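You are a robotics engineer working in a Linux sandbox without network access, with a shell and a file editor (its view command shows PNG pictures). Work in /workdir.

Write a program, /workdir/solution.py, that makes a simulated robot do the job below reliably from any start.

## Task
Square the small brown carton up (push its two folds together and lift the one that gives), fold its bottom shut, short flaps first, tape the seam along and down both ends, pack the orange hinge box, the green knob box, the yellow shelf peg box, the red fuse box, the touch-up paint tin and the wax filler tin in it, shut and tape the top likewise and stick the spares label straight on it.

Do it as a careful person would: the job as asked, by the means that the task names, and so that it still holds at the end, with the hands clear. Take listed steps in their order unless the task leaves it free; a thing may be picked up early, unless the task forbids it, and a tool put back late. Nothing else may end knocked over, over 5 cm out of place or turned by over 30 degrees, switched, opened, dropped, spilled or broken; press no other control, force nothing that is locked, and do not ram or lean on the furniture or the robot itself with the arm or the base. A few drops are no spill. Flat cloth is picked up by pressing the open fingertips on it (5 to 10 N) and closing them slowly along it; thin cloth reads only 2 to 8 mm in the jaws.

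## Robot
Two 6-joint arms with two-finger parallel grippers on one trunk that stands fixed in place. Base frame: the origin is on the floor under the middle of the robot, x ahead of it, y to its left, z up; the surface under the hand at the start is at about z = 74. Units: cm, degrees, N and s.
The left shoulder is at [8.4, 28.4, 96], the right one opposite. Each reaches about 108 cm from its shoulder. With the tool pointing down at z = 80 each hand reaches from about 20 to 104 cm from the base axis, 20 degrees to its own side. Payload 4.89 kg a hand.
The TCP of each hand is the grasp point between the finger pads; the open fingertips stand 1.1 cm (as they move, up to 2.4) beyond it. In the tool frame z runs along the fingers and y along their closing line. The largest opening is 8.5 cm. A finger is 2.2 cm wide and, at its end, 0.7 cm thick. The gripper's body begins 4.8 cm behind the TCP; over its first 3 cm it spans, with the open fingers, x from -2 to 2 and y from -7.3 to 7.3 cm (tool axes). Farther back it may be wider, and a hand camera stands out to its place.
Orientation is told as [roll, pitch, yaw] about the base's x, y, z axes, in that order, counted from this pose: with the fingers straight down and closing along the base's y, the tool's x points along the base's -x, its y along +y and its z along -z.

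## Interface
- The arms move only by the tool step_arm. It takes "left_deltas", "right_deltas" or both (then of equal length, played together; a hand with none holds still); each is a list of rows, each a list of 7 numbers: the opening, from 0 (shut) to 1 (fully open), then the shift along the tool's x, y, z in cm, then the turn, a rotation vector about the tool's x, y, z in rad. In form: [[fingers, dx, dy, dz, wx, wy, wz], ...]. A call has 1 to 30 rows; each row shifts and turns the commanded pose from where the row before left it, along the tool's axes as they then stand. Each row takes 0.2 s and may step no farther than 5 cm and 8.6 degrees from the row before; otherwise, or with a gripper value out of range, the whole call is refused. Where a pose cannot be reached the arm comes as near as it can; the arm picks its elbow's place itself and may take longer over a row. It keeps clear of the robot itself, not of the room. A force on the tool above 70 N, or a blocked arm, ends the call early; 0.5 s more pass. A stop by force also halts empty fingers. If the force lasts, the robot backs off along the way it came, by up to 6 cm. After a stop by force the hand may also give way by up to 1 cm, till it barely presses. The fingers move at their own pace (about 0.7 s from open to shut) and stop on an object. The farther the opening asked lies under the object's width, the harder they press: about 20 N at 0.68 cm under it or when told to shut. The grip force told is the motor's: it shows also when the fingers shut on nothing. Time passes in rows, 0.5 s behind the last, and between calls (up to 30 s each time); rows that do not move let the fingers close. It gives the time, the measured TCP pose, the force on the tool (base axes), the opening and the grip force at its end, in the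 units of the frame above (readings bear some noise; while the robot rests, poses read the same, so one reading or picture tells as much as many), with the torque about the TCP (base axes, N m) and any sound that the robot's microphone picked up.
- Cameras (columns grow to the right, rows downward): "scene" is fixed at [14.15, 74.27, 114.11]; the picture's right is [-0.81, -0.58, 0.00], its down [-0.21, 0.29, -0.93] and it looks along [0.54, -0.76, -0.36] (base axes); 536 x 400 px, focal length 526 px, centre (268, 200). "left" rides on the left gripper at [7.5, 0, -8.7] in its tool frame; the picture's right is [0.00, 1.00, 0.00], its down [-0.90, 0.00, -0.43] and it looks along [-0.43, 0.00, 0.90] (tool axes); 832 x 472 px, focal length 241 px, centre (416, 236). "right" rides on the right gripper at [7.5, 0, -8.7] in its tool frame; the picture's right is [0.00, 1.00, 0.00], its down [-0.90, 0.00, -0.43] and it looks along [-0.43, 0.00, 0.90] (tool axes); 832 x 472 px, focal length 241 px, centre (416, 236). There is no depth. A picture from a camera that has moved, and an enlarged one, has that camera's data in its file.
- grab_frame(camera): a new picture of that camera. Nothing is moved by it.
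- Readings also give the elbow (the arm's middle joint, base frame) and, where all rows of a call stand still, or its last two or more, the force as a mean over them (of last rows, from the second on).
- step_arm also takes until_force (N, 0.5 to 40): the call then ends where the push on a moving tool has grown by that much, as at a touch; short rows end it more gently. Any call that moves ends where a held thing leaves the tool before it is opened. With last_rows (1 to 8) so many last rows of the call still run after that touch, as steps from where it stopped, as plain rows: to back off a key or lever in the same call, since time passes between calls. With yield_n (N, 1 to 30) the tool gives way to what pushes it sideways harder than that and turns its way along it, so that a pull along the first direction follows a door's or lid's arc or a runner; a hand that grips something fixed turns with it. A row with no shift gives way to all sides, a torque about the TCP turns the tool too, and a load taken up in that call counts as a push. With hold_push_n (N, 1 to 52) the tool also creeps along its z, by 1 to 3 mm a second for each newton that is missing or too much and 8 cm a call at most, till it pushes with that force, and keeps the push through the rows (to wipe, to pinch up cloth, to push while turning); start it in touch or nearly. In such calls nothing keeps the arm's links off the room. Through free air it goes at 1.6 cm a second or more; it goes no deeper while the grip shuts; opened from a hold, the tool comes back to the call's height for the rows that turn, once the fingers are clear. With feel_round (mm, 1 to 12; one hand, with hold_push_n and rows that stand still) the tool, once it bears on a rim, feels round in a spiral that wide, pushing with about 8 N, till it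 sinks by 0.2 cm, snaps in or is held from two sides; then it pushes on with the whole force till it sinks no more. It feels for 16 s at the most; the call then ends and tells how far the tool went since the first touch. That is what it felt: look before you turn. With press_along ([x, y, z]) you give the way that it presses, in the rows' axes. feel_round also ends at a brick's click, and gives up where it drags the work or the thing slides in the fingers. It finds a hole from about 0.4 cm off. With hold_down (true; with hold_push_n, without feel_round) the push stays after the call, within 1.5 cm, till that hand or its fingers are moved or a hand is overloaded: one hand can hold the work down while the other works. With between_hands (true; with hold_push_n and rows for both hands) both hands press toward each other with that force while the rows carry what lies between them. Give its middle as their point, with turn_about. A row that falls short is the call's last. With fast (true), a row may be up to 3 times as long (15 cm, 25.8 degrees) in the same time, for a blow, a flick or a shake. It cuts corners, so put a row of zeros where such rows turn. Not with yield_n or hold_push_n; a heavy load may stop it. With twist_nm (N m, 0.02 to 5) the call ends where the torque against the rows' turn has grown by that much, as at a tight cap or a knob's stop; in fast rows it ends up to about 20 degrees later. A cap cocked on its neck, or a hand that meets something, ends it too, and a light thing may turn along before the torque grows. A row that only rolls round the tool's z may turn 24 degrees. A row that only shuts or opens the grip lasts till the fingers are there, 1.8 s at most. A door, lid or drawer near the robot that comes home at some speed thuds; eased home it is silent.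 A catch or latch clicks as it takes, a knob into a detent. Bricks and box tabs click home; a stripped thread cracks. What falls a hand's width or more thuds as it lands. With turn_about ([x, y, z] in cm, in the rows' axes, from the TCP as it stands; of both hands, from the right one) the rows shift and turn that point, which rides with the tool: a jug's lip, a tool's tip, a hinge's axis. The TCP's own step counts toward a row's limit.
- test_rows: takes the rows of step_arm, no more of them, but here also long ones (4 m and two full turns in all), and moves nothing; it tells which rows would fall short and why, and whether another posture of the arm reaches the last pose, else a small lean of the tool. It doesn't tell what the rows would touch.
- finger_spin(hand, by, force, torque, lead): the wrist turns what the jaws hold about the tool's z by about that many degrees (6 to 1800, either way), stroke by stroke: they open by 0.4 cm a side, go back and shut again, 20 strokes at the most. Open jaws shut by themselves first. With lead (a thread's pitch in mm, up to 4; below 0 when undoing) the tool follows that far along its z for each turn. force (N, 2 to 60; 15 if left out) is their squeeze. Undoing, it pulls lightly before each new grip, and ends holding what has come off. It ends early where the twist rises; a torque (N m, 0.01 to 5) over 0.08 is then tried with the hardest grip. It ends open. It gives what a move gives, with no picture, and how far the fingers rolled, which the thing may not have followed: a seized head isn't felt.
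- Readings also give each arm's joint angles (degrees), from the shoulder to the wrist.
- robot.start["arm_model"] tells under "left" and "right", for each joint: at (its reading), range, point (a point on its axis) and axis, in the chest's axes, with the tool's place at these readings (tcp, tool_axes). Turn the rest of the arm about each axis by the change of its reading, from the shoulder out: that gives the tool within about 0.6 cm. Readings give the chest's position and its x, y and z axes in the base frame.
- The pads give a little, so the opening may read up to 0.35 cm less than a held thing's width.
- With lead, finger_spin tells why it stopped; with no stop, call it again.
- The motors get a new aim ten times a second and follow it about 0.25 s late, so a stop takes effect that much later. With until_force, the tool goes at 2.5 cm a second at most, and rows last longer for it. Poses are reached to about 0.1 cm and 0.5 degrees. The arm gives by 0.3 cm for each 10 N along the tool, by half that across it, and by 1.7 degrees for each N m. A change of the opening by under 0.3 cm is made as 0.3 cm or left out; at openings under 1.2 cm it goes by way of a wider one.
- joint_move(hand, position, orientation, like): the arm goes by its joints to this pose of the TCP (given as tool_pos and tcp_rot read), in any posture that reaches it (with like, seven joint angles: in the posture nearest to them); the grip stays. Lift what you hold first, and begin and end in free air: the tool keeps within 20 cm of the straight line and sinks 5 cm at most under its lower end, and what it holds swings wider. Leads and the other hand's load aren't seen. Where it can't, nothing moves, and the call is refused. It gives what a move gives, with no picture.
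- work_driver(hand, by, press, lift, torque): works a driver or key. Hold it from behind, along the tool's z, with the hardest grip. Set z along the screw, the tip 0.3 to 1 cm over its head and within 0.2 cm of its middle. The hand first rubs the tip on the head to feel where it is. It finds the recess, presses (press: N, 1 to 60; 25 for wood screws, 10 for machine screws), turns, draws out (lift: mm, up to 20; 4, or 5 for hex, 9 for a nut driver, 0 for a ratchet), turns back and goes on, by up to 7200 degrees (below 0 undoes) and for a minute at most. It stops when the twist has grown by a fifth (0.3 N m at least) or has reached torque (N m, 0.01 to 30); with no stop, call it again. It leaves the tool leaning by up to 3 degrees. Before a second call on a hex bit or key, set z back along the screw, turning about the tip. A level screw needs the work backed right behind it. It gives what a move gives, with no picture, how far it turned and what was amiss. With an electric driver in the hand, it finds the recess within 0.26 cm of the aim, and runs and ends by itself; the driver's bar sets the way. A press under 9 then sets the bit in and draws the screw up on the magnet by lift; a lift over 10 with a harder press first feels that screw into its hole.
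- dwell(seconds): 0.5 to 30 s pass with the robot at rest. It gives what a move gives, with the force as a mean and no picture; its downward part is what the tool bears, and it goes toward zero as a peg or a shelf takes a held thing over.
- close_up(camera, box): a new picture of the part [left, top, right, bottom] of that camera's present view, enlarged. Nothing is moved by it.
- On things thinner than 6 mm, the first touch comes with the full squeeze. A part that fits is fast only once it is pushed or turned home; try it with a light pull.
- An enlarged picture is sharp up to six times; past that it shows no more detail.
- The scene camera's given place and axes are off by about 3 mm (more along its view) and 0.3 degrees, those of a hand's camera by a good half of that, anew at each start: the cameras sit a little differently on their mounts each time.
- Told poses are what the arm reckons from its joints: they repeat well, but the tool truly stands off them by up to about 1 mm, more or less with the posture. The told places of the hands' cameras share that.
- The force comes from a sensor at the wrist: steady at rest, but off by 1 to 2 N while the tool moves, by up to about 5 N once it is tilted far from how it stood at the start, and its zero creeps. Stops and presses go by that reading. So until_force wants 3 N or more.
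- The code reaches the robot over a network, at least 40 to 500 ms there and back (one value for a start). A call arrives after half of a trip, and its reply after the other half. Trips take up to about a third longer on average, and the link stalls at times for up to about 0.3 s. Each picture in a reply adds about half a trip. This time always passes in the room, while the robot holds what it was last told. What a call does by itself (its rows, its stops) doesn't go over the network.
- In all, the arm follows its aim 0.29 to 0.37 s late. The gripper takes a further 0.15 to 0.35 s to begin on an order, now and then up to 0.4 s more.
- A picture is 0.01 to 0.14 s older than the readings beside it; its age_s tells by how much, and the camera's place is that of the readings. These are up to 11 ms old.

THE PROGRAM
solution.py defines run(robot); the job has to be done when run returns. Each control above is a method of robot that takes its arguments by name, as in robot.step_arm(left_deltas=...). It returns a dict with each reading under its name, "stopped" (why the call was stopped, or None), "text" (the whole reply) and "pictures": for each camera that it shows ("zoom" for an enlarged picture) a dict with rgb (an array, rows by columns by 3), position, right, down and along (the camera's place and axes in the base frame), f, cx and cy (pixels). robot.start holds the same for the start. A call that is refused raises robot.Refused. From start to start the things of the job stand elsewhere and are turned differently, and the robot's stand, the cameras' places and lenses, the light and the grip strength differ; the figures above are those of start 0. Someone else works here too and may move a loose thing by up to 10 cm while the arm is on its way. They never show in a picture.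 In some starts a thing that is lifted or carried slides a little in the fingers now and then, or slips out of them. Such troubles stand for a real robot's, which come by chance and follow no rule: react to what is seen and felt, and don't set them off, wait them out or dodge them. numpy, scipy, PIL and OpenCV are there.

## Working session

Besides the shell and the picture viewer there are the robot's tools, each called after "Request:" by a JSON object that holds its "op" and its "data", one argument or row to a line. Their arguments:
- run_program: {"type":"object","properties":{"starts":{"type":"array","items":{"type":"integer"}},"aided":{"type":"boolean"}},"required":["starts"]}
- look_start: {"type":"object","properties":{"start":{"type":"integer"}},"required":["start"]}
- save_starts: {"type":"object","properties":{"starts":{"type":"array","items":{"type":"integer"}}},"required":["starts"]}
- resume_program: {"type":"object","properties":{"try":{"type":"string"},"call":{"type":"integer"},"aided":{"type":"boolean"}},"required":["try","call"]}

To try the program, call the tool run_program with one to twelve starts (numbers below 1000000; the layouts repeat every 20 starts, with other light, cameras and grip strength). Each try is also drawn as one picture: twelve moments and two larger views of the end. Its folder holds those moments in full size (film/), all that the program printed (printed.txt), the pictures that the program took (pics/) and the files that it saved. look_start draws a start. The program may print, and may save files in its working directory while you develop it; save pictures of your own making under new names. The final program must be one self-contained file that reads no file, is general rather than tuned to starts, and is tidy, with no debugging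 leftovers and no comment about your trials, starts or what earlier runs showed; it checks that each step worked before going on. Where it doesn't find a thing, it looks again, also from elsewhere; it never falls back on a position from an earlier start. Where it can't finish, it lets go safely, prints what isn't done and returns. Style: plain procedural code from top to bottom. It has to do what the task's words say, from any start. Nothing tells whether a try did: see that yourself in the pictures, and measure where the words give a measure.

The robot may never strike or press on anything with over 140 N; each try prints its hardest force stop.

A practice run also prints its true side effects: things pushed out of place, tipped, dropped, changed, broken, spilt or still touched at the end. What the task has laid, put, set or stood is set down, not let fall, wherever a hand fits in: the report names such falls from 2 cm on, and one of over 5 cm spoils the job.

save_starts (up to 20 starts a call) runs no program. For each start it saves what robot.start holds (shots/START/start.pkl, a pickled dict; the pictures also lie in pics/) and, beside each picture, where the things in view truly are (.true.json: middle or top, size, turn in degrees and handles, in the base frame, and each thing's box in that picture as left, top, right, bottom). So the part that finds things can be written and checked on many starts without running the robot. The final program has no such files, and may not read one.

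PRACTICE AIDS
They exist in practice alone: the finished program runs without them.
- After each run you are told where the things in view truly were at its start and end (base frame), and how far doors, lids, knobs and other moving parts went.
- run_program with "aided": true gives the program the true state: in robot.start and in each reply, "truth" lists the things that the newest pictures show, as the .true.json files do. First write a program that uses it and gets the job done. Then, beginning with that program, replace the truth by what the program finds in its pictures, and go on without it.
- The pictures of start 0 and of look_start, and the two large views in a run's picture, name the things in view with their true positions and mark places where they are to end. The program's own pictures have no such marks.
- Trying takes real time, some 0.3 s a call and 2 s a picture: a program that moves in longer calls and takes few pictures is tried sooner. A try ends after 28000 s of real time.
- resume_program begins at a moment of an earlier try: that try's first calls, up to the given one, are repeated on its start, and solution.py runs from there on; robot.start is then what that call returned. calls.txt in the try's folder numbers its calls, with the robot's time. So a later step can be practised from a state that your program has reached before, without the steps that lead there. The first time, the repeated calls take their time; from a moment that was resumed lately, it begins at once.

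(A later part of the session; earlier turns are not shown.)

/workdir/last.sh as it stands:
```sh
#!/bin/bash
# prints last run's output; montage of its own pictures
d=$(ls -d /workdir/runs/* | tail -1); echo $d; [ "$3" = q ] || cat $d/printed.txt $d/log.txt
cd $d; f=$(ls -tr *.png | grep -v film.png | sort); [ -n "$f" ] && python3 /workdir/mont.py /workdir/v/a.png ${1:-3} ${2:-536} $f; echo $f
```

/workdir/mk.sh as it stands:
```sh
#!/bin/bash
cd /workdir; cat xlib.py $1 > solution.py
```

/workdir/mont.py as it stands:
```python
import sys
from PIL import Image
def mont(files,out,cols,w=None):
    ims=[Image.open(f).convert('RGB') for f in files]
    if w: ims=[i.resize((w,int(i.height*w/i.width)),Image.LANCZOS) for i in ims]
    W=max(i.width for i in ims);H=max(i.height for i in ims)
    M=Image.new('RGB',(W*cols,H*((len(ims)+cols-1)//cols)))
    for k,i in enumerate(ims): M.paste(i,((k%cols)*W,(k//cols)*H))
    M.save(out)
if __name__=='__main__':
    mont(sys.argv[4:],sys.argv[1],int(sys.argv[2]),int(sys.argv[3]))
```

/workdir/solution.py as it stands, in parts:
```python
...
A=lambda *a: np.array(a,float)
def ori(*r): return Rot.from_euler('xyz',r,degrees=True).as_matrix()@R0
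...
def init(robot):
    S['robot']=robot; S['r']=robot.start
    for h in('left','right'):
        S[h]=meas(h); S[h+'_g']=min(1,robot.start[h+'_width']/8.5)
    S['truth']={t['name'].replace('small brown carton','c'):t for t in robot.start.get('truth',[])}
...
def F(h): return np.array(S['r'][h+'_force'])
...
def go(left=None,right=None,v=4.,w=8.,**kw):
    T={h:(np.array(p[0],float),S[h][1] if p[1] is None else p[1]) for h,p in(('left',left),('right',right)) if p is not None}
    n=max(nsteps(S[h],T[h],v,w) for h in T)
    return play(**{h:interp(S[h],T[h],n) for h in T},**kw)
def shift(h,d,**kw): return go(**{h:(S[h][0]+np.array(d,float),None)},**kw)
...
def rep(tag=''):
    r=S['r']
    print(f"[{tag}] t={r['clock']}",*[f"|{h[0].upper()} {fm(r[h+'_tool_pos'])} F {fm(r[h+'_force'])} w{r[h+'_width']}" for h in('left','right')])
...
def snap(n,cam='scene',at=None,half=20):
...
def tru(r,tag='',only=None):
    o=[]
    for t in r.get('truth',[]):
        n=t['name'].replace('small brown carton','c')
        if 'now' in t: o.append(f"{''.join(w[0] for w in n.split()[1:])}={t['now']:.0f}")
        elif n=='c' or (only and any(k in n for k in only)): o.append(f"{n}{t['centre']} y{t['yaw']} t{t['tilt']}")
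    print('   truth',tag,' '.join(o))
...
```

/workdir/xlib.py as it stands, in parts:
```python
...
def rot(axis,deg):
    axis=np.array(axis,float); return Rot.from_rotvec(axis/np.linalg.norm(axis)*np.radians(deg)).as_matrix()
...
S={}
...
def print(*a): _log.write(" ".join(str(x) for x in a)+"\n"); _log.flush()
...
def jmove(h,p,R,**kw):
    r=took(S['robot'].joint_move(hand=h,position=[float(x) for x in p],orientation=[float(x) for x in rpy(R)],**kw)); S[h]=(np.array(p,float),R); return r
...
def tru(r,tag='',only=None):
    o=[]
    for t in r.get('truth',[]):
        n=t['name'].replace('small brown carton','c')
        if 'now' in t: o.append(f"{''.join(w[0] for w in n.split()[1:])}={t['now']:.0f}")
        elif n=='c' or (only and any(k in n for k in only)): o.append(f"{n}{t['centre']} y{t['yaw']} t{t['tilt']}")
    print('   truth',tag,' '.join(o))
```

Request:
{"op": "run_program", "data": {
  "starts": [0],
  "aided": true
}}

```text
start 0: the program ran to its end; ended at 40 s after 26 calls; force stops 1, the hardest at 72 N; side effects: none; picture: runs/008_start0/film.png
truly, at the start (base frame, cm): small brown carton middle [63.5, 0.2, 74.2], turned -90.0 degrees; orange hinge box middle [85.9, 25.4, 75.8], turned 108.0 degrees; small brown carton inside top [59.0, 0.2, 81.6], turned -90.0 degrees; green knob box middle [52.3, 38.0, 75.8], turned -6.0 degrees; yellow shelf peg box middle [60.7, 36.8, 75.3], turned -38.0 degrees; red fuse box middle [51.3, 24.7, 75.4], turned 172.0 degrees; touch-up paint tin middle [73.4, 24.5, 76.0], turned -132.0 degrees; wax filler tin middle [61.2, 15.6, 75.2], turned 25.0 degrees; spares label middle [69.3, -49.5, 81.5], turned -90.0 degrees; small brown carton back bottom flap middle [54.7,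 -14.2, 75.1], turned to 0.0 degrees (shut 90.0, open 0.0); small brown carton right bottom flap middle [55.1, -17.5, 74.4], turned to -0.0 degrees (shut 90.0, open 0.0); small brown carton back wall middle [63.5, -14.2, 75.1], turned to 178.0 degrees (shut 90.0, open 0.0); blue tape gun middle [66.4, -35.1, 76.9], turned 2.0 degrees; small brown carton back top flap middle [72.3, -14.2, 75.1], turned to 0.0 degrees (shut 90.0, open 0.0); small brown carton front bottom flap middle [54.7, 0.2, 74.2], turned to 0.0 degrees (shut 90.0, open 0.0); small brown carton left bottom flap middle [55.1, 3.5, 74.8], turned to 0.0 degrees (shut 90.0, open 0.0)
truly, at the end (base frame, cm): small brown carton middle [64.1, 4.9, 74.2], turned -90.0 degrees; orange hinge box middle [85.9, 25.4, 75.8], turned 108.0 degrees; small brown carton inside top [59.6, 4.9, 81.6], turned -90.0 degrees; green knob box middle [52.3, 38.0, 75.8], turned -6.0 degrees; yellow shelf peg box middle [60.7, 36.8, 75.3], turned -38.0 degrees; red fuse box middle [51.3, 24.7, 75.4], turned 172.0 degrees; touch-up paint tin middle [73.4, 24.5, 76.0], turned -132.0 degrees; wax filler tin middle [61.3, 18.3, 75.2], turned 27.0 degrees; spares label middle [69.3, -49.5, 81.5], turned -90.0 degrees; small brown carton left wall middle [64.1, 8.2, 74.8], turned to 2.0 degrees (shut 90.0, open 0.0); small brown carton left top flap middle [72.4, 8.2, 74.8], turned to 0.2 degrees (shut 90.0, open 0.0); small brown carton left bottom flap middle [55.7, 8.2, 74.8], turned to 0.2 degrees (shut 90.0, open 0.0); small brown carton front top flap middle [72.8, 4.9, 74.2], turned to 0.2 degrees (shut 90.0, open 0.0); small brown carton front bottom flap middle [55.3, 4.9, 74.2], turned to -0.0 degrees (shut 90.0,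 open 0.0); small brown carton right wall middle [64.1, -12.9, 74.4], turned to 2.0 degrees (shut 90.0, open 0.0); small brown carton back wall middle [64.1, -9.6, 75.1], turned to 178.0 degrees (shut 90.0, open 0.0)
truly, parts that move: small brown carton back bottom flap turns from 90 (shut) to 0 (open) degrees: 0 at the start, -0.1 to 0 on the way, -0.1 at the end; small brown carton right bottom flap turns from 90 (shut) to 0 (open) degrees: -0 at the start, -0 to -0 on the way, -0 at the end; small brown carton back wall turns from 90 (shut) to 0 (open) degrees: 178 at the start, 178 to 178 on the way, 178 at the end; small brown carton back top flap turns from 90 (shut) to 0 (open) degrees: 0 at the start, 0 to 0 on the way, 0 at the end; small brown carton front bottom flap turns from 90 (shut) to 0 (open) degrees: 0 at the start, 0 to 0 on the way, -0 at the end; small brown carton left bottom flap turns from 90 (shut) to 0 (open) degrees: 0 at the start, 0 to 0.2 on the way, 0.2 at the end; small brown carton left wall turns from 90 (shut) to 0 (open) degrees: 2 at the start, 2 to 2.1 on the way, 2 at the end; small brown carton left top flap turns from 90 (shut) to 0 (open) degrees: 0 at the start, 0 to 0.2 on the way, 0.2 at the end
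```

```bash
cd /workdir; ./last.sh 3 440
```

```text
/workdir/runs/008_start0
[down] t=4.6 |L 65.0,12.3,76.7 F -1.1,0.1,0.0 w0.0 |R 63.5,-22.2,76.9 F -0.9,0.9,1.2 w8.52
   stopped: stopped in row 10 (right hand): the force on the tool changed by as mu
[push] t=7.3 |L 65.0,12.4,76.7 F -1.2,0.9,0.8 w0.0 |R 63.5,-20.6,76.9 F -0.8,0.5,1.0 w8.52
[push] t=8.4 |L 65.0,12.5,76.7 F -1.0,1.3,1.0 w0.0 |R 63.5,-20.4,76.9 F -0.4,-1.3,0.8 w8.52
   truth  c[63.5, 0.8, 74.2] y-90.0 t0 bw=178 lw=2 rbf=-0 ltf=0 bbf=0 btf=0 lbf=0
[push] t=10.0 |L 65.0,12.5,76.8 F -0.6,3.3,2.5 w0.0 |R 63.5,-20.2,77.0 F -1.2,-4.4,0.4 w8.52
   truth  c[63.5, 1.1, 74.2] y-90.0 t0 bw=178 lw=2 rbf=-0 ltf=0 bbf=0 btf=0 lbf=0
[push] t=11.3 |L 65.0,12.6,76.8 F -0.9,5.0,2.8 w0.0 |R 63.5,-20.0,77.1 F -0.7,-5.2,0.7 w8.52
   truth  c[63.5, 1.2, 74.2] y-90.0 t0 bw=178 lw=2 rbf=-0 ltf=0 bbf=0 btf=0 lbf=0
[a8] t=12.8 |L 65.0,12.6,76.8 F -0.7,4.2,2.7 w0.0 |R 63.5,-20.0,78.4 F -0.8,-4.1,0.5 w8.52
   truth  c[63.6, 1.2, 74.6] y-90.0 t2 bw=178 lw=2 rbf=-0 ltf=0 bbf=0 btf=0 lbf=0
[a25] t=15.5 |L 65.0,12.7,76.9 F -0.8,7.5,5.3 w0.0 |R 63.5,-19.1,82.6 F -1.4,-10.5,1.9 w8.56
   truth  c[63.6, 1.7, 75.8] y-90.0 t9 bw=178 lw=2 rbf=-0 ltf=0 bbf=0 btf=0 lbf=0
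[a45] t=18.5 |L 65.1,13.0,77.3 F -0.7,15.3,13.2 w0.0 |R 63.5,-16.7,86.9 F -1.4,-23.7,6.8 w8.56
   truth  c[63.7, 3.3, 77.2] y-90.0 t17 lw=2 bw=178 ltf=0 rbf=-0 lbf=0 bbf=0 btf=0
[a70] t=22.0 |L 65.4,13.8,78.1 F 0.6,40.2,28.1 w0.04 |R 63.6,-12.7,91.3 F -2.7,-59.2,23.5 w8.56
   truth  c[63.9, 5.9, 78.5] y-91.0 t24 lw=2 bw=178 ltf=0 rbf=-0 ftf=0 lbf=0 bbf=0
   stopped: stopped in row 3 (right hand): the force on the tool passed its limit 
[a90] t=23.4 |L 65.5,13.9,77.9 F -0.1,-0.5,-0.2 w0.0 |R 63.8,-12.5,91.3 F 0.2,0.4,0.4 w8.52
   truth  c[64.1, 4.9, 74.2] y-90.0 t0 lw=2 ltf=0 lbf=0 ftf=0 fbf=-0 bw=178 bbf=-0
[back] t=25.6 |L 65.5,13.9,78.0 F -1.3,0.0,-0.7 w0.0 |R 63.8,-15.4,91.4 F -0.7,0.7,0.6 w8.52
   truth  c[64.1, 4.9, 74.2] y-90.0 t0 lw=2 ltf=0 lbf=0 ftf=0 fbf=-0 bw=178 rbf=-0
[back] t=29.0 |L 65.5,13.9,78.0 F -1.0,-0.3,-0.4 w0.0 |R 63.9,-21.4,91.2 F -0.3,0.7,0.6 w8.52
   truth  c[64.1, 4.9, 74.2] y-90.0 t0 lw=2 ltf=0 lbf=0 ftf=0 fbf=-0 bw=178
   truth  c[64.1, 4.9, 74.2] y-90.0 t0 lw=2 ltf=0 lbf=0 ftf=0 fbf=-0 bw=178
b0.png b1.png b2.png b3.png b4.png c2.png
```

View /workdir/v/a.png

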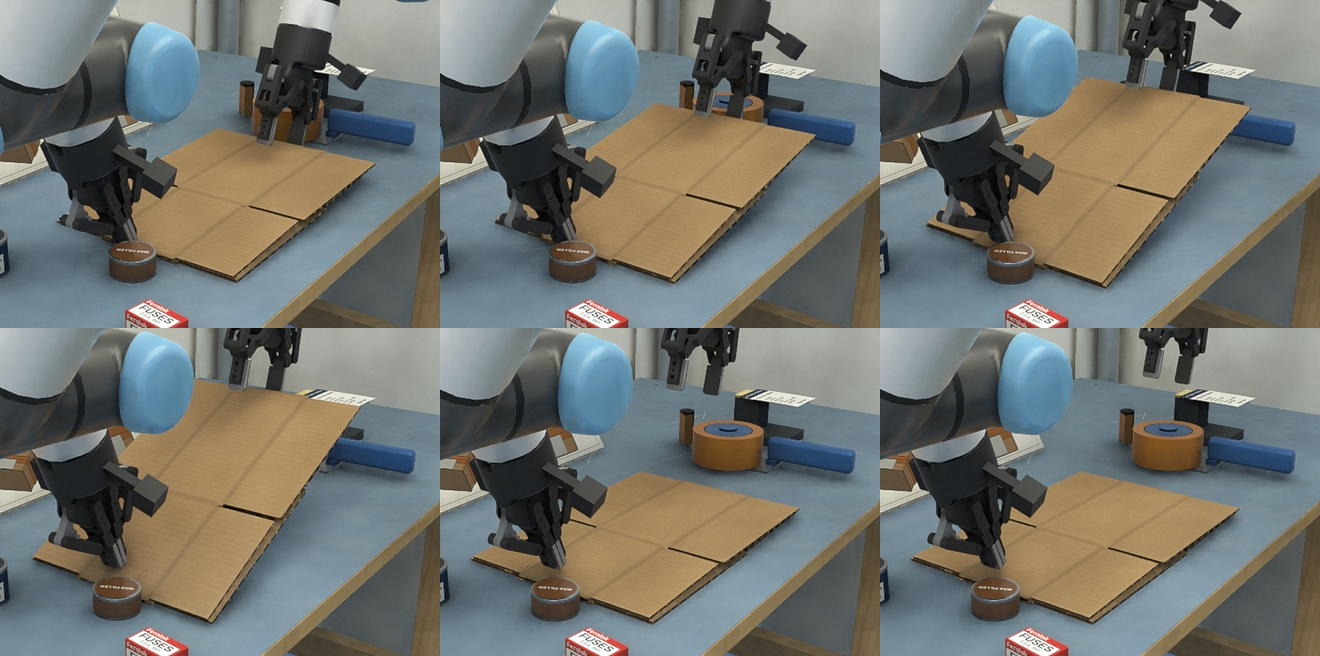

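```bash
cd /workdir; cat > e1.py <<'E'
def run(robot):
    init(robot)
    C=A(71.9,0.1,74)
    RL=ori(0,0,-90); RR=ori(0,0,90)
    pL=A(71.9,12.2,76.35); pR=A(71.9,-26.6,76.35)
    go(left=(pL+A(0,0,12),RL),right=(pR+A(0,0,12),RR),lg=.5,rg=.5)
    go(left=(pL+A(0,0,.5),RL),right=(pR+A(0,0,.5),RR),v=2); rep('down')
    for h in('left','right'):
        shift(h,[0,0,-1.5],v=.2,until_force=4); rep('table')
        shift(h,[0,0,.15],v=.2); rep('table')
    shift('right',[0,4,0],v=.2,until_force=4); rep('push')
    for i in range(6):
        shift('right',[0,.2,0.0],v=.2); rep('push')
        r=snap(None,at=C+A(0,-5,5)); tru(r)
        if F('right')[1]<-35: break
    snap('a','right',at=C+A(0,-25,1),half=4)
    snap('b','left',at=C+A(0,11,1),half=4)
    for i in range(4):
        shift('right',[0,.0,0.3],v=.2); rep('lift')
        r=snap(None,at=C+A(0,-5,5)); tru(r)
    snap('c',at=C+A(0,-5,5))
E
./mk.sh e1.py; sed -i "s/={t\['now'\]:.0f}/={t['now']:.1f}/" solution.py
```

```text
(no output)
```

Request:
{"op": "run_program", "data": {
  "starts": [3],
  "aided": true
}}

```text
start 3: the program ran to its end; ended at 28 s after 31 calls; force stops 0; side effects: spares carton is still touched; spares carton right is still touched; spares carton left is still touched; picture: runs/009_start3/film.png
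truly, at the start (base frame, cm): small brown carton middle [71.9, 0.1, 74.2], turned -90.0 degrees; orange hinge box middle [73.1, 18.4, 75.8], turned 17.0 degrees; small brown carton inside top [67.5, 0.1, 81.6], turned -90.0 degrees; green knob box middle [68.4, 28.8, 75.8], turned -98.0 degrees; yellow shelf peg box middle [85.2, 32.7, 75.3], turned -114.0 degrees; red fuse box middle [63.9, 18.2, 75.4], turned -167.0 degrees; touch-up paint tin middle [84.5, 16.4, 76.0], turned -20.0 degrees; wax filler tin middle [97.4, 32.5, 75.2], turned 23.0 degrees; spares label middle [89.5, -52.2, 81.5], turned -51.0 degrees; blue tape gun middle [76.5, -35.8, 76.9], turned -1.0 degrees; small brown carton right bottom flap middle [63.7, -17.7, 74.4], turned to -0.0 degrees (shut 90.0, open 0.0); small brown carton back wall middle [72.0, -14.4, 75.1], turned to 178.0 degrees (shut 90.0, open 0.0); small brown carton back bottom flap middle [63.3, -14.5, 75.1], turned to 0.0 degrees (shut 90.0, open 0.0); small brown carton back top flap middle [80.8, -14.4, 75.1], turned to 0.0 degrees (shut 90.0, open 0.0); label dispenser middle [90.6, -51.3, 77.7], turned -51.0 degrees; small brown carton front bottom flap middle [63.2, 0.0, 74.2], turned to 0.0 degrees (shut 90.0, open 0.0)
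truly, at the end (base frame, cm): small brown carton middle [72.0, 1.3, 74.5], turned -90.0 degrees; orange hinge box middle [73.1, 18.4, 75.8], turned 17.0 degrees; small brown carton inside top [67.6, 1.5, 81.9], turned -90.0 degrees; green knob box middle [68.4, 28.8, 75.8], turned -98.0 degrees; yellow shelf peg box middle [85.2, 32.7, 75.3], turned -114.0 degrees; red fuse box middle [63.9, 18.2, 75.4], turned -167.0 degrees; touch-up paint tin middle [84.5, 16.4, 76.0], turned -20.0 degrees; wax filler tin middle [97.4, 32.5, 75.2], turned 23.0 degrees; spares label middle [89.5, -52.2, 81.5], turned -51.0 degrees; small brown carton left wall middle [72.0, 4.6, 75.1], turned to 2.0 degrees (shut 90.0, open 0.0); small brown carton right wall middle [72.1, -16.5, 75.4], turned to 2.0 degrees (shut 90.0, open 0.0); small brown carton back wall middle [72.1, -13.2, 75.9], turned to 178.0 degrees (shut 90.0, open 0.0); small brown carton left bottom flap middle [63.7, 4.5, 75.1], turned to 0.0 degrees (shut 90.0, open 0.0); small brown carton left top flap middle [80.4, 4.6, 75.1], turned to 0.0 degrees (shut 90.0, open 0.0); small brown carton right bottom flap middle [63.7, -16.5, 75.4], turned to -0.0 degrees (shut 90.0, open 0.0); small brown carton right top flap middle [80.5, -16.4, 75.4], turned to -0.0 degrees (shut 90.0, open 0.0)
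truly, parts that move: small brown carton right bottom flap turns from 90 (shut) to 0 (open) degrees: -0 at the start, -0 to -0 on the way, -0 at the end; small brown carton back wall turns from 90 (shut) to 0 (open) degrees: 178 at the start, 178 to 178 on the way, 178 at the end; small brown carton back bottom flap turns from 90 (shut) to 0 (open) degrees: 0 at the start, 0 to 0 on the way, 0 at the end; small brown carton back top flap turns from 90 (shut) to 0 (open) degrees: 0 at the start, 0 to 0 on the way, 0 at the end; small brown carton front bottom flap turns from 90 (shut) to 0 (open) degrees: 0 at the start, 0 to 0 on the way, 0 at the end; small brown carton left wall turns from 90 (shut) to 0 (open) degrees: 2 at the start, 2 to 2 on the way, 2 at the end; small brown carton left bottom flap turns from 90 (shut) to 0 (open) degrees: 0 at the start, 0 to 0 on the way, 0 at the end; small brown carton left top flap turns from 90 (shut) to 0 (open) degrees: 0 at the start, 0 to 0 on the way, 0 at the end
```

```bash
cd /workdir; ./last.sh 3 560
```

```text
/workdir/runs/009_start3
[down] t=5.2 |L 71.9,12.2,76.8 F 0.0,0.1,0.3 w4.26 |R 71.9,-26.6,76.8 F -0.3,0.1,0.1 w4.22
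   stopped: stopped in row 5 (left hand): the force on the tool changed by as much
[table] t=6.9 |L 71.9,12.2,76.2 F 0.1,0.4,1.0 w4.26 |R 71.9,-26.6,76.8 F -0.4,0.0,0.0 w4.22
[table] t=7.9 |L 71.9,12.2,76.3 F -0.1,0.5,0.5 w4.26 |R 71.9,-26.6,76.8 F -0.1,0.1,-0.1 w4.22
   stopped: stopped in row 5 (right hand): the force on the tool changed by as muc
[table] t=9.7 |L 71.9,12.2,76.3 F -0.1,0.4,0.6 w4.26 |R 72.0,-26.6,76.2 F -0.7,0.0,0.4 w4.22
[table] t=10.7 |L 71.9,12.2,76.3 F 0.0,0.7,0.6 w4.26 |R 72.0,-26.6,76.3 F 0.0,0.5,0.3 w4.22
   stopped: stopped in row 9 (right hand): the force on the tool changed by as muc
[push] t=13.1 |L 71.9,12.3,76.3 F -0.2,0.9,0.5 w4.26 |R 71.9,-25.4,76.4 F -0.3,-1.0,-0.4 w4.22
[push] t=14.1 |L 71.9,12.3,76.3 F -0.4,3.3,0.6 w4.26 |R 71.9,-25.3,76.4 F -0.6,-3.6,-0.9 w4.26
   truth  c[72.0, 0.8, 74.2] y-90.0 t0 lw=2.0 bw=178.0 lbf=0.0 rbf=-0.0 ltf=0.0 bbf=0.0
[push] t=15.6 |L 71.9,12.4,76.3 F -0.2,5.3,0.7 w4.26 |R 71.9,-25.2,76.4 F -0.5,-5.8,-0.3 w4.26
   truth  c[72.0, 0.9, 74.2] y-90.0 t0 lw=2.0 bw=178.0 lbf=0.0 rbf=-0.0 ltf=0.0 bbf=0.0
[push] t=16.9 |L 71.9,12.5,76.3 F -0.4,8.1,1.1 w4.26 |R 71.9,-25.1,76.4 F 0.1,-9.0,0.4 w4.26
   truth  c[72.0, 1.0, 74.2] y-90.0 t0 lw=2.0 bw=178.0 lbf=0.0 rbf=-0.0 ltf=0.0 bbf=0.0
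[push] t=18.2 |L 71.9,12.6,76.3 F -0.5,10.8,1.2 w4.26 |R 71.9,-25.0,76.4 F -0.5,-11.8,-0.2 w4.26
   truth  c[72.0, 1.1, 74.2] y-90.0 t0 lw=2.0 bw=178.0 lbf=0.0 rbf=-0.0 ltf=0.0 bbf=0.0
[push] t=19.4 |L 72.0,12.7,76.3 F -0.7,13.8,1.2 w4.26 |R 72.0,-24.8,76.4 F 0.5,-13.9,-0.3 w4.26
   truth  c[72.0, 1.2, 74.2] y-90.0 t0 lw=2.0 bw=178.0 lbf=0.0 rbf=-0.0 ltf=0.0 bbf=0.0
[push] t=20.7 |L 72.0,12.8,76.3 F -0.6,15.8,1.3 w4.26 |R 71.9,-24.7,76.4 F 0.2,-17.2,-0.2 w4.26
   truth  c[72.0, 1.3, 74.2] y-90.0 t0 lw=2.0 bw=178.0 lbf=0.0 rbf=-0.0 ltf=0.0 bbf=0.0
[lift] t=23.2 |L 72.0,12.8,76.3 F -0.6,16.6,1.7 w4.26 |R 71.9,-24.7,76.6 F 0.4,-16.6,-0.8 w4.26
   truth  c[72.0, 1.3, 74.2] y-90.0 t0 lw=2.0 bw=178.0 lbf=0.0 rbf=-0.0 ltf=0.0 bbf=0.0
[lift] t=24.6 |L 72.0,12.8,76.3 F -0.3,16.2,1.3 w4.26 |R 72.0,-24.7,76.9 F 0.1,-16.2,0.1 w4.26
   truth  c[72.0, 1.3, 74.3] y-90.0 t1 lw=2.0 bw=178.0 lbf=0.0 rbf=-0.0 ltf=0.0 bbf=0.0
[lift] t=26.1 |L 72.0,12.8,76.3 F -0.3,16.2,1.4 w4.26 |R 72.0,-24.7,77.2 F 0.0,-16.2,-0.6 w4.26
   truth  c[72.0, 1.3, 74.4] y-90.0 t1 lw=2.0 bw=178.0 lbf=0.0 ltf=0.0 rbf=-0.0 bbf=0.0
[lift] t=27.6 |L 72.0,12.8,76.3 F -0.4,16.3,1.4 w4.26 |R 72.0,-24.7,77.5 F -0.1,-16.4,-0.5 w4.26
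   truth  c[72.0, 1.3, 74.5] y-90.0 t2 lw=2.0 bw=178.0 lbf=0.0 ltf=0.0 rbf=-0.0 bbf=0.0
a.png b.png c.png
```

View /workdir/v/a.png

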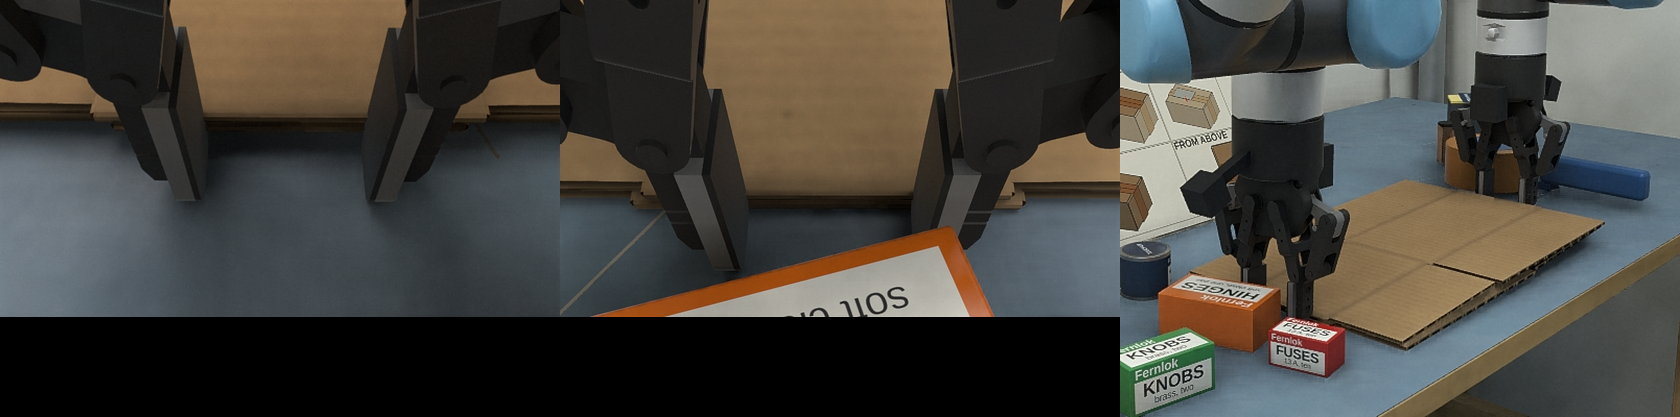

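```bash
cd /workdir; cat > e1.py <<'E'
def run(robot):
    init(robot)
    R=ori(0,-64.5,0)
    jmove('right',A(56,-22,90),R)
    go(right=(A(56,-25,78.5),R),v=2); rep()
    snap('a','right',at=A(58.4,-24.5,74.8),half=2.2)
    go(right=(A(56,-27,78.5),R),v=2); rep()
    snap('b','right',at=A(58.4,-24.5,74.8),half=2.2)
    go(right=(A(56,-7,78.5),R),v=2); rep()
    snap('c','right',at=A(51,-7,74.8),half=3)
    go(right=(A(56,-25,95),R),v=3); rep()
    jmove('left',A(56,11,92),R)
    go(left=(A(56,11,79),R),v=2); rep()
    snap('d','left',at=A(58.4,10.5,74.5),half=2.2)
E
./mk.sh e1.py
```

```text
(no output)
```

Request:
{"op": "run_program", "data": {
  "starts": [0],
  "aided": true
}}

```text
start 0: the program ran to its end; ended at 19 s after 11 calls; force stops 0; side effects: none; picture: runs/010_start0/film.png
truly, at the start (base frame, cm): small brown carton middle [63.5, 0.2, 74.2], turned -90.0 degrees; orange hinge box middle [85.9, 25.4, 75.8], turned 108.0 degrees; small brown carton inside top [59.0, 0.2, 81.6], turned -90.0 degrees; green knob box middle [52.3, 38.0, 75.8], turned -6.0 degrees; yellow shelf peg box middle [60.7, 36.8, 75.3], turned -38.0 degrees; red fuse box middle [51.3, 24.7, 75.4], turned 172.0 degrees; touch-up paint tin middle [73.4, 24.5, 76.0], turned -132.0 degrees; wax filler tin middle [61.2, 15.6, 75.2], turned 25.0 degrees; spares label middle [69.3, -49.5, 81.5], turned -90.0 degrees; small brown carton back bottom flap middle [54.7, -14.2, 75.1], turned to 0.0 degrees (shut 90.0, open 0.0); small brown carton right bottom flap middle [55.1, -17.5, 74.4], turned to -0.0 degrees (shut 90.0, open 0.0); small brown carton back wall middle [63.5, -14.2, 75.1], turned to 178.0 degrees (shut 90.0, open 0.0); blue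 tape gun middle [66.4, -35.1, 76.9], turned 2.0 degrees; small brown carton back top flap middle [72.3, -14.2, 75.1], turned to 0.0 degrees (shut 90.0, open 0.0); small brown carton front bottom flap middle [54.7, 0.2, 74.2], turned to 0.0 degrees (shut 90.0, open 0.0); small brown carton left bottom flap middle [55.1, 3.5, 74.8], turned to 0.0 degrees (shut 90.0, open 0.0)
truly, at the end (base frame, cm): small brown carton middle [63.5, 0.2, 74.2], turned -90.0 degrees; orange hinge box middle [85.9, 25.4, 75.8], turned 108.0 degrees; small brown carton inside top [59.0, 0.2, 81.6], turned -90.0 degrees; green knob box middle [52.3, 38.0, 75.8], turned -6.0 degrees; yellow shelf peg box middle [60.7, 36.8, 75.3], turned -38.0 degrees; red fuse box middle [51.3, 24.7, 75.4], turned 172.0 degrees; touch-up paint tin middle [73.4, 24.5, 76.0], turned -132.0 degrees; wax filler tin middle [61.2, 15.6, 75.2], turned 25.0 degrees; spares label middle [69.3, -49.5, 81.5], turned -90.0 degrees; small brown carton left bottom flap middle [55.1, 3.5, 74.8], turned to 0.0 degrees (shut 90.0, open 0.0); small brown carton left wall middle [63.5, 3.5, 74.8], turned to 2.0 degrees (shut 90.0, open 0.0); small brown carton front bottom flap middle [54.7, 0.2, 74.2], turned to 0.0 degrees (shut 90.0, open 0.0); small brown carton left top flap middle [71.9, 3.5, 74.8], turned to 0.0 degrees (shut 90.0, open 0.0); small brown carton front top flap middle [72.3, 0.2, 74.2], turned to 0.0 degrees (shut 90.0, open 0.0); small brown carton back bottom flap middle [54.7, -14.2, 75.1], turned to 0.0 degrees (shut 90.0, open 0.0); small brown carton back wall middle [63.5, -14.2, 75.1], turned to 178.0 degrees (shut 90.0, open 0.0)
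truly, parts that move: small brown carton back bottom flap turns from 90 (shut) to 0 (open) degrees: 0 at the start, 0 to 0 on the way, 0 at the end; small brown carton right bottom flap turns from 90 (shut) to 0 (open) degrees: -0 at the start, -0 to -0 on the way, -0 at the end; small brown carton back wall turns from 90 (shut) to 0 (open) degrees: 178 at the start, 178 to 178 on the way, 178 at the end; small brown carton back top flap turns from 90 (shut) to 0 (open) degrees: 0 at the start, 0 to 0 on the way, 0 at the end; small brown carton front bottom flap turns from 90 (shut) to 0 (open) degrees: 0 at the start, 0 to 0 on the way, 0 at the end; small brown carton left bottom flap turns from 90 (shut) to 0 (open) degrees: 0 at the start, 0 to 0 on the way, 0 at the end; small brown carton right wall turns from 90 (shut) to 0 (open) degrees: 2 at the start, 2 to 2 on the way, 2 at the end; small brown carton right top flap turns from 90 (shut) to 0 (open) degrees: -0 at the start, -0 to -0 on the way, -0 at the end
```

```bash
cd /workdir; ./last.sh 2 832
```

```text
/workdir/runs/010_start0
[] t=5.6 |L 51.1,36.2,106.6 F -0.2,0.3,0.0 w8.52 |R 56.0,-25.0,78.4 F -1.5,1.9,-1.4 w8.52
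[] t=6.9 |L 51.0,36.2,106.6 F 0.4,0.5,0.2 w8.52 |R 56.0,-27.0,78.5 F -1.7,2.1,-1.7 w8.52
[] t=10.1 |L 51.1,36.2,106.6 F -0.1,0.0,0.5 w8.52 |R 56.0,-7.0,78.5 F -1.4,1.4,-1.4 w8.52
[] t=13.1 |L 51.1,36.2,106.6 F 0.1,-0.1,0.0 w8.52 |R 56.0,-24.9,94.9 F -1.6,2.2,-1.2 w8.52
[] t=18.6 |L 56.0,10.9,78.9 F -1.4,0.2,-1.5 w8.52 |R 56.0,-24.9,94.9 F -1.8,2.3,-1.5 w8.52
a.png b.png c.png d.png
```

View /workdir/v/a.png

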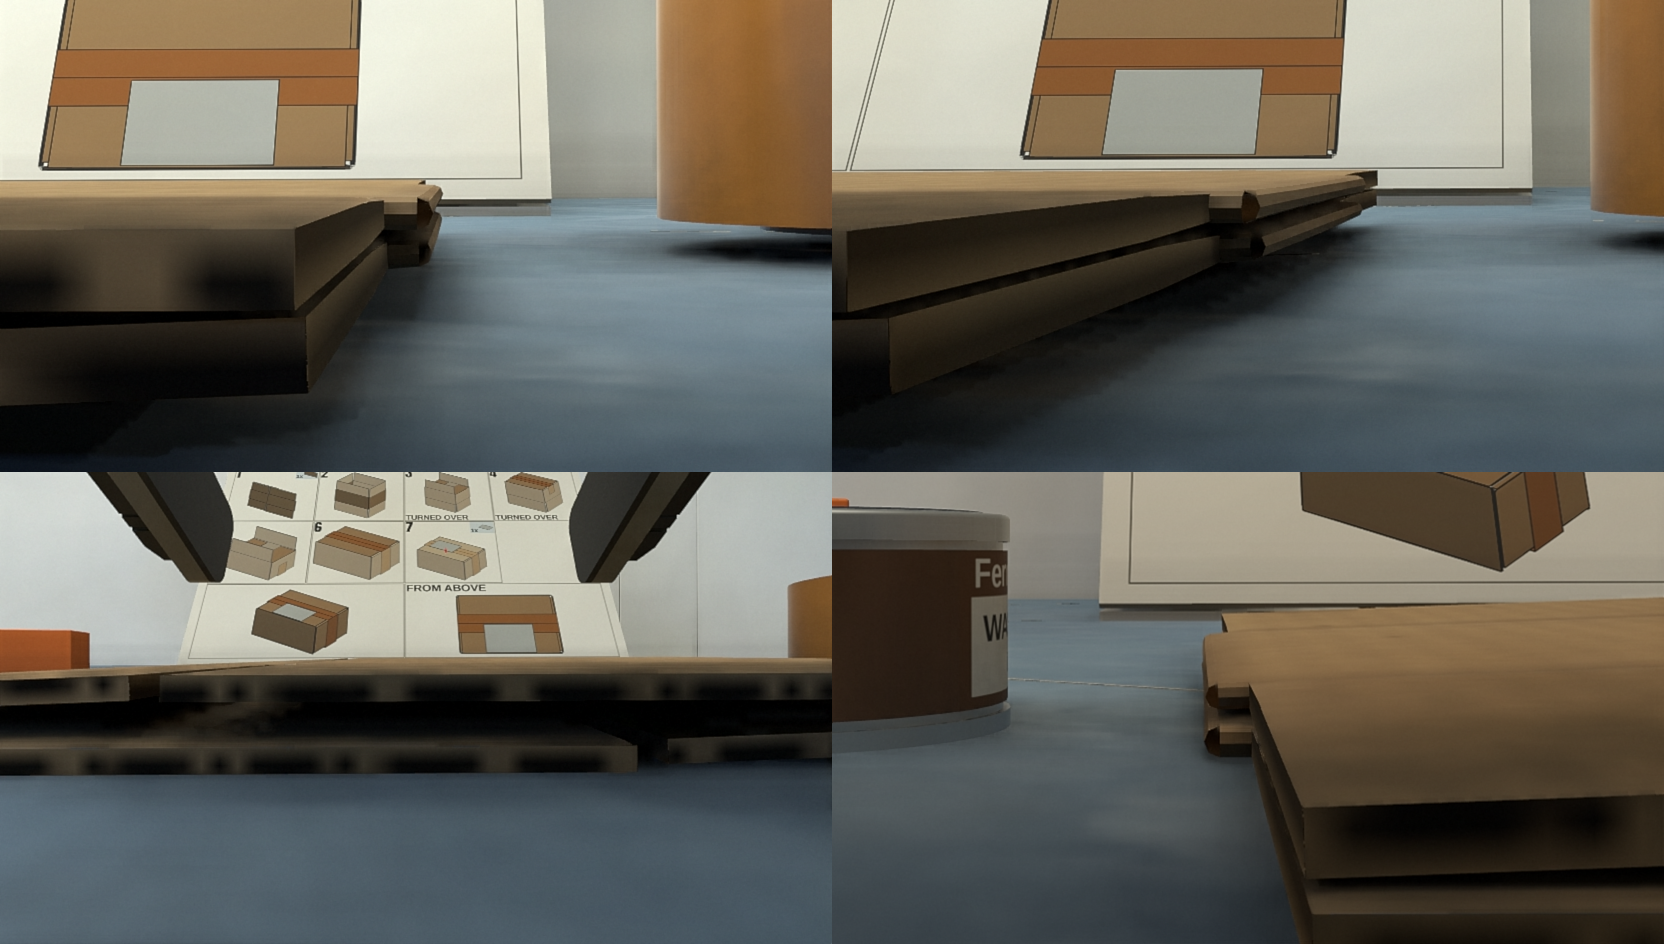

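```bash
cd /workdir; sed -i "s/={t\['now'\]:.0f}/={t['now']:.1f}/" xlib.py; cat > e1.py <<'E'
def run(robot):
    init(robot)
    C=A(71.9,0.1,74)
    yl=10.6
    for k,(la,ra,dz) in enumerate([(0,0,.1),(6,20,.1),(6,6,.7),(6,35,.05)]):
        RL=rot(X,-la)@ori(0,0,-90); RR=rot(X,ra)@ori(0,0,90)
        tl=A(71.9,yl+.5,74.6+2.2*np.sin(np.radians(la))); tr=A(71.9,yl-36.3,74.6+2.2*np.sin(np.radians(ra)))
        pL=tl-RL@A(-1.1,0,2.2); pR=tr-RR@A(-1.1,0,2.2)
        if k==0: go(left=(pL+A(0,0,12),RL),right=(pR+A(0,0,12),RR),lg=.5,rg=.5)
        else: go(left=(pL+A(0,0,2),RL),right=(pR+A(0,0,2),RR),v=1)
        go(left=(pL,RL),right=(pR,RR),v=2)
        for h,d in(('left',.08),('right',dz)):
            shift(h,[0,0,-1.5],v=.2,until_force=4)
            shift(h,[0,0,d],v=.2)
        rep(f'cfg {la} {ra}')
        shift('left',[0,-.5,0],v=.2)
        shift('right',[0,4,0],v=.2,until_force=4)
        for i in range(5):
            go(left=(S['left'][0]-A(0,.35,0),None),right=(S['right'][0]+A(0,.35,0),None),v=.15); rep('push')
            r=snap(None,at=C+A(0,-5,5)); tru(r)
            if S['truth']['c left wall']['now']>4: break
        snap(f'a{k}',at=C+A(0,-5,5))
        go(left=(S['left'][0]+A(0,2,0),None),right=(S['right'][0]-A(0,2.5,0),None),v=.4)
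        r=snap(None,at=C+A(0,-5,5)); tru(r); yl=S['truth']['c']['centre'][1]+10.5
E
./mk.sh e1.py
```

```text
(no output)
```

Request:
{"op": "run_program", "data": {
  "starts": [3],
  "aided": true
}}

```text
start 3: the program ran to its end; ended at 96 s after 85 calls; force stops 0; side effects: spares carton back is still touched; picture: runs/011_start3/film.png
truly, at the start (base frame, cm): small brown carton middle [71.9, 0.1, 74.2], turned -90.0 degrees; orange hinge box middle [73.1, 18.4, 75.8], turned 17.0 degrees; small brown carton inside top [67.5, 0.1, 81.6], turned -90.0 degrees; green knob box middle [68.4, 28.8, 75.8], turned -98.0 degrees; yellow shelf peg box middle [85.2, 32.7, 75.3], turned -114.0 degrees; red fuse box middle [63.9, 18.2, 75.4], turned -167.0 degrees; touch-up paint tin middle [84.5, 16.4, 76.0], turned -20.0 degrees; wax filler tin middle [97.4, 32.5, 75.2], turned 23.0 degrees; spares label middle [89.5, -52.2, 81.5], turned -51.0 degrees; blue tape gun middle [76.5, -35.8, 76.9], turned -1.0 degrees; small brown carton right bottom flap middle [63.7, -17.7, 74.4], turned to -0.0 degrees (shut 90.0, open 0.0); small brown carton back wall middle [72.0, -14.4, 75.1], turned to 178.0 degrees (shut 90.0, open 0.0); small brown carton back bottom flap middle [63.3, -14.5, 75.1], turned to 0.0 degrees (shut 90.0, open 0.0); small brown carton back top flap middle [80.8, -14.4, 75.1], turned to 0.0 degrees (shut 90.0, open 0.0); label dispenser middle [90.6, -51.3, 77.7], turned -51.0 degrees; small brown carton front bottom flap middle [63.2, 0.0, 74.2], turned to 0.0 degrees (shut 90.0, open 0.0)
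truly, at the end (base frame, cm): small brown carton middle [71.8, -3.1, 74.5], turned -90.0 degrees; orange hinge box middle [73.1, 18.4, 75.8], turned 17.0 degrees; small brown carton inside top [67.3, -3.3, 82.0], turned -90.0 degrees; green knob box middle [68.4, 28.8, 75.8], turned -98.0 degrees; yellow shelf peg box middle [85.2, 32.7, 75.3], turned -114.0 degrees; red fuse box middle [63.9, 18.2, 75.4], turned -167.0 degrees; touch-up paint tin middle [84.5, 16.4, 76.0], turned -20.0 degrees; wax filler tin middle [97.4, 32.5, 75.2], turned 23.0 degrees; spares label middle [89.5, -52.2, 81.5], turned -51.0 degrees; small brown carton right wall middle [71.9, -20.8, 74.2], turned to 2.0 degrees (shut 90.0, open 0.0); small brown carton back wall middle [71.9, -17.6, 74.9], turned to 178.0 degrees (shut 90.0, open 0.0); small brown carton right bottom flap middle [63.5, -20.9, 74.2], turned to 0.0 degrees (shut 90.0, open 0.0); small brown carton right top flap middle [80.3, -20.7, 74.2], turned to 0.0 degrees (shut 90.0, open 0.0); small brown carton left wall middle [71.7, 0.2, 75.3], turned to 2.0 degrees (shut 90.0, open 0.0); blue tape gun middle [76.7, -36.5, 76.9], turned -2.0 degrees; small brown carton back bottom flap middle [63.1, -17.6, 74.9], turned to 0.0 degrees (shut 90.0, open 0.0)
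truly, parts that move: small brown carton right bottom flap turns from 90 (shut) to 0 (open) degrees: -0 at the start, -0 to -0 on the way, 0 at the end; small brown carton back wall turns from 90 (shut) to 0 (open) degrees: 178 at the start, 177.5 to 178 on the way, 178 at the end; small brown carton back bottom flap turns from 90 (shut) to 0 (open) degrees: 0 at the start, 0 to 0 on the way, 0 at the end; small brown carton back top flap turns from 90 (shut) to 0 (open) degrees: 0 at the start, 0 to 0 on the way, 0 at the end; small brown carton front bottom flap turns from 90 (shut) to 0 (open) degrees: 0 at the start, 0 to 0 on the way, 0 at the end; small brown carton left wall turns from 90 (shut) to 0 (open) degrees: 2 at the start, 2 to 2.5 on the way, 2 at the end; small brown carton left top flap turns from 90 (shut) to 0 (open) degrees: 0 at the start, 0 to 0 on the way, 0 at the end; small brown carton left bottom flap turns from 90 (shut) to 0 (open) degrees: 0 at the start, 0 to 0 on the way, 0 at the end
```

```bash
cd /workdir; ./last.sh 4 400 | grep -v stopped | sed 's/ lbf.*//; s/ rbf.*//'
```

```text
/workdir/runs/011_start3
[cfg 0 0] t=10.7 |L 71.9,12.2,76.3 F -0.1,0.4,0.6 w4.26 |R 71.9,-26.8,76.3 F -0.2,0.2,-0.1 w4.22
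[push] t=15.8 |L 72.0,11.8,76.3 F -0.2,8.8,0.8 w4.26 |R 71.9,-25.8,76.4 F -0.2,-8.7,-0.3 w4.26
   truth  c[72.0, 0.2, 74.2] y-90.0 t0 lw=2.0 bw=178.0 ltf=0.0
[push] t=17.7 |L 72.0,11.7,76.3 F -0.3,19.4,1.4 w4.26 |R 71.9,-25.8,76.4 F -0.1,-19.3,2.0 w4.26
   truth  c[72.0, 0.2, 74.2] y-90.0 t0 lw=2.0 bw=178.0 ltf=0.0
[push] t=19.4 |L 72.0,11.7,76.3 F -0.5,27.7,1.7 w4.26 |R 72.0,-25.8,76.4 F -0.8,-27.0,2.2 w4.26
   truth  c[72.0, 0.2, 74.2] y-90.0 t0 lw=2.0 bw=178.0 ltf=0.0
[push] t=21.0 |L 72.1,11.7,76.3 F -1.0,39.1,3.1 w4.26 |R 72.0,-25.8,76.4 F -1.4,-38.5,2.1 w4.26
   truth  c[72.1, 0.2, 74.2] y-90.0 t0 lw=2.0 bw=178.0 ltf=0.0
[push] t=22.7 |L 72.1,11.7,76.3 F -1.2,46.6,2.9 w4.26 |R 72.0,-25.8,76.4 F -1.2,-48.1,2.0 w4.26
   truth  c[72.1, 0.2, 74.2] y-90.0 t0 lw=2.0 bw=178.0 ltf=0.0
   truth  c[72.0, 0.0, 74.2] y-90.0 t0 lw=2.0 ltf=0.0
[cfg 6 20] t=33.9 |L 72.0,12.4,76.4 F -0.2,0.3,0.4 w4.26 |R 72.0,-27.5,76.6 F -0.5,-0.9,-0.1 w4.22
[push] t=38.9 |L 72.0,12.0,76.5 F 0.1,8.7,0.1 w4.26 |R 72.0,-26.5,76.6 F -0.5,-9.5,0.1 w4.26
   truth  c[72.0, 0.2, 74.2] y-90.0 t0 lw=2.0 ltf=0.0
[push] t=40.6 |L 72.0,11.9,76.5 F 0.0,18.0,0.7 w4.26 |R 72.0,-26.5,76.6 F -1.1,-17.8,1.1 w4.26
   truth  c[72.0, 0.2, 74.2] y-90.0 t0 lw=2.0 ltf=0.0
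[push] t=42.2 |L 72.1,11.9,76.5 F 0.2,26.1,0.9 w4.26 |R 72.0,-26.4,76.6 F -0.6,-27.1,0.9 w4.26
   truth  c[72.0, 0.2, 74.2] y-90.0 t0 lw=2.0 ltf=0.0
[push] t=43.9 |L 72.1,11.9,76.5 F 1.2,36.3,1.0 w4.26 |R 72.0,-26.4,76.7 F -0.8,-36.9,0.3 w4.29
   truth  c[72.1, 0.2, 74.2] y-90.0 t0 lw=2.0 ltf=0.0
[push] t=45.5 |L 72.1,11.8,76.5 F 0.4,44.3,0.7 w4.26 |R 72.0,-26.4,76.8 F -0.1,-44.9,0.8 w4.29
   truth  c[72.1, 0.2, 74.2] y-90.0 t0 lw=2.4 ltf=0.0
   truth  c[71.9, 0.0, 74.2] y-90.0 t0 lw=2.0 ltf=0.0
[cfg 6 6] t=57.3 |L 71.9,12.4,76.4 F 0.1,0.7,0.3 w4.26 |R 71.9,-27.2,77.0 F -0.3,-0.7,-0.1 w4.22
[push] t=62.4 |L 72.0,12.0,76.4 F -0.2,9.0,0.1 w4.26 |R 71.9,-26.1,77.0 F -0.3,-8.5,-0.4 w4.26
   truth  c[72.0, 0.2, 74.2] y-90.0 t0 lw=2.0 bw=178.0 ltf=0.0
[push] t=64.0 |L 72.0,11.9,76.4 F 0.0,18.5,0.9 w4.26 |R 72.0,-26.1,77.1 F -0.2,-17.3,0.1 w4.26
   truth  c[72.0, 0.1, 74.2] y-90.0 t0 lw=2.3 bw=177.7 ltf=0.0
[push] t=65.7 |L 72.1,11.9,76.5 F -0.3,27.2,1.2 w4.26 |R 72.0,-26.0,77.1 F -0.3,-26.2,0.5 w4.26
   truth  c[72.0, 0.2, 74.2] y-90.0 t0 lw=2.4 bw=177.6 ltf=0.0
[push] t=67.3 |L 72.1,11.8,76.5 F 0.7,37.2,1.2 w4.26 |R 72.0,-26.0,77.1 F -0.3,-36.2,0.6 w4.26
   truth  c[72.1, 0.1, 74.2] y-90.0 t0 lw=2.4 bw=177.6 ltf=0.0
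[push] t=69.0 |L 72.2,11.8,76.5 F -0.3,46.6,1.4 w4.26 |R 72.0,-26.0,77.2 F -0.4,-45.6,0.9 w4.26
   truth  c[72.1, 0.1, 74.2] y-90.0 t0 lw=2.5 bw=177.5 ltf=0.0
   truth  c[71.9, -0.1, 74.2] y-90.0 t0 lw=2.0 ltf=0.0
[cfg 6 35] t=79.8 |L 72.0,12.2,76.4 F -0.1,0.4,0.3 w4.26 |R 71.9,-28.1,77.1 F -0.2,-0.6,0.7 w4.22
[push] t=85.8 |L 72.0,11.6,76.5 F -0.1,6.9,1.5 w4.26 |R 71.9,-26.0,77.3 F 0.2,-6.0,2.6 w4.26
   truth  c[71.9, -0.2, 74.2] y-90.0 t0 lw=2.0 bw=178.0
[push] t=87.5 |L 72.0,11.5,76.6 F -0.4,13.9,2.9 w4.26 |R 72.0,-25.9,77.4 F -1.0,-11.2,5.5 w4.29
   truth  c[71.9, -0.3, 74.3] y-90.0 t0 lw=2.0 bw=178.0
[push] t=89.1 |L 72.0,11.3,76.7 F -0.4,20.7,3.7 w4.26 |R 72.0,-25.7,77.5 F -1.0,-16.6,6.9 w4.33
   truth  c[72.0, -0.4, 74.3] y-90.0 t1 lw=2.0 bw=178.0
[push] t=90.8 |L 72.0,10.6,76.7 F -0.5,12.2,5.6 w4.29 |R 72.0,-24.9,77.6 F -0.7,-7.2,8.9 w4.29
   truth  c[72.0, -1.2, 74.3] y-90.0 t1 lw=2.0 bw=178.0
[push] t=92.5 |L 72.1,10.2,76.7 F -0.3,11.8,5.2 w4.29 |R 71.9,-24.5,77.5 F -0.9,-7.1,9.3 w4.29
   truth  c[72.0, -1.5, 74.3] y-90.0 t1 lw=2.0 bw=178.0
   truth  c[71.8, -3.1, 74.5] y-90.0 t2 bw=178.0
a0.png a1.png a2.png a3.png
```

```bash
cd /workdir; cat > e1.py <<'E'
def run(robot):
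    init(robot)
    C=A(71.9,0.1,74)
    yl=10.6
    for k,(la,ra,dl,dr) in enumerate([(6,6,.08,.5),(6,6,.08,.9),(0,6,.08,.7),(10,10,.08,.55),(6,0,.08,.9),(3,3,.08,.8),(6,6,.08,.7)]):
        RL=rot(X,-la)@ori(0,0,-90); RR=rot(X,ra)@ori(0,0,90)
        tl=A(71.9,yl+.5,74.+dl+2.2*np.sin(np.radians(la))); tr=A(71.9,yl-36.3,74.+dr+2.2*np.sin(np.radians(ra)))
        pL=tl-RL@A(-1.1,0,2.2); pR=tr-RR@A(-1.1,0,2.2)
        if k==0: go(left=(pL+A(0,0,12),RL),right=(pR+A(0,0,12),RR),lg=.5,rg=.5)
        else: go(left=(pL+A(0,0,2),RL),right=(pR+A(0,0,2),RR),v=1)
        go(left=(pL,RL),right=(pR,RR),v=2)
        print('cfg',la,ra,dl,dr)
        shift('left',[0,-.5,0],v=.2)
        shift('right',[0,4,0],v=.2,until_force=4)
        go(left=(S['left'][0]-A(0,.9,0),None),right=(S['right'][0]+A(0,.9,0),None),v=.15); rep('push')
        for i in range(2):
            shift('right',[0,0,.45],v=.1); rep('lift')
            r=snap(None,at=C+A(0,-5,5)); tru(r)
        shift('right',[0,0,-.9],v=.1)
        go(left=(S['left'][0]+A(0,2,0),None),right=(S['right'][0]-A(0,2.5,0),None),v=.4)
        r=snap(None,at=C+A(0,-5,5)); tru(r); yl=S['truth']['c']['centre'][1]+10.5
E
./mk.sh e1.py
```

```text
(no output)
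```

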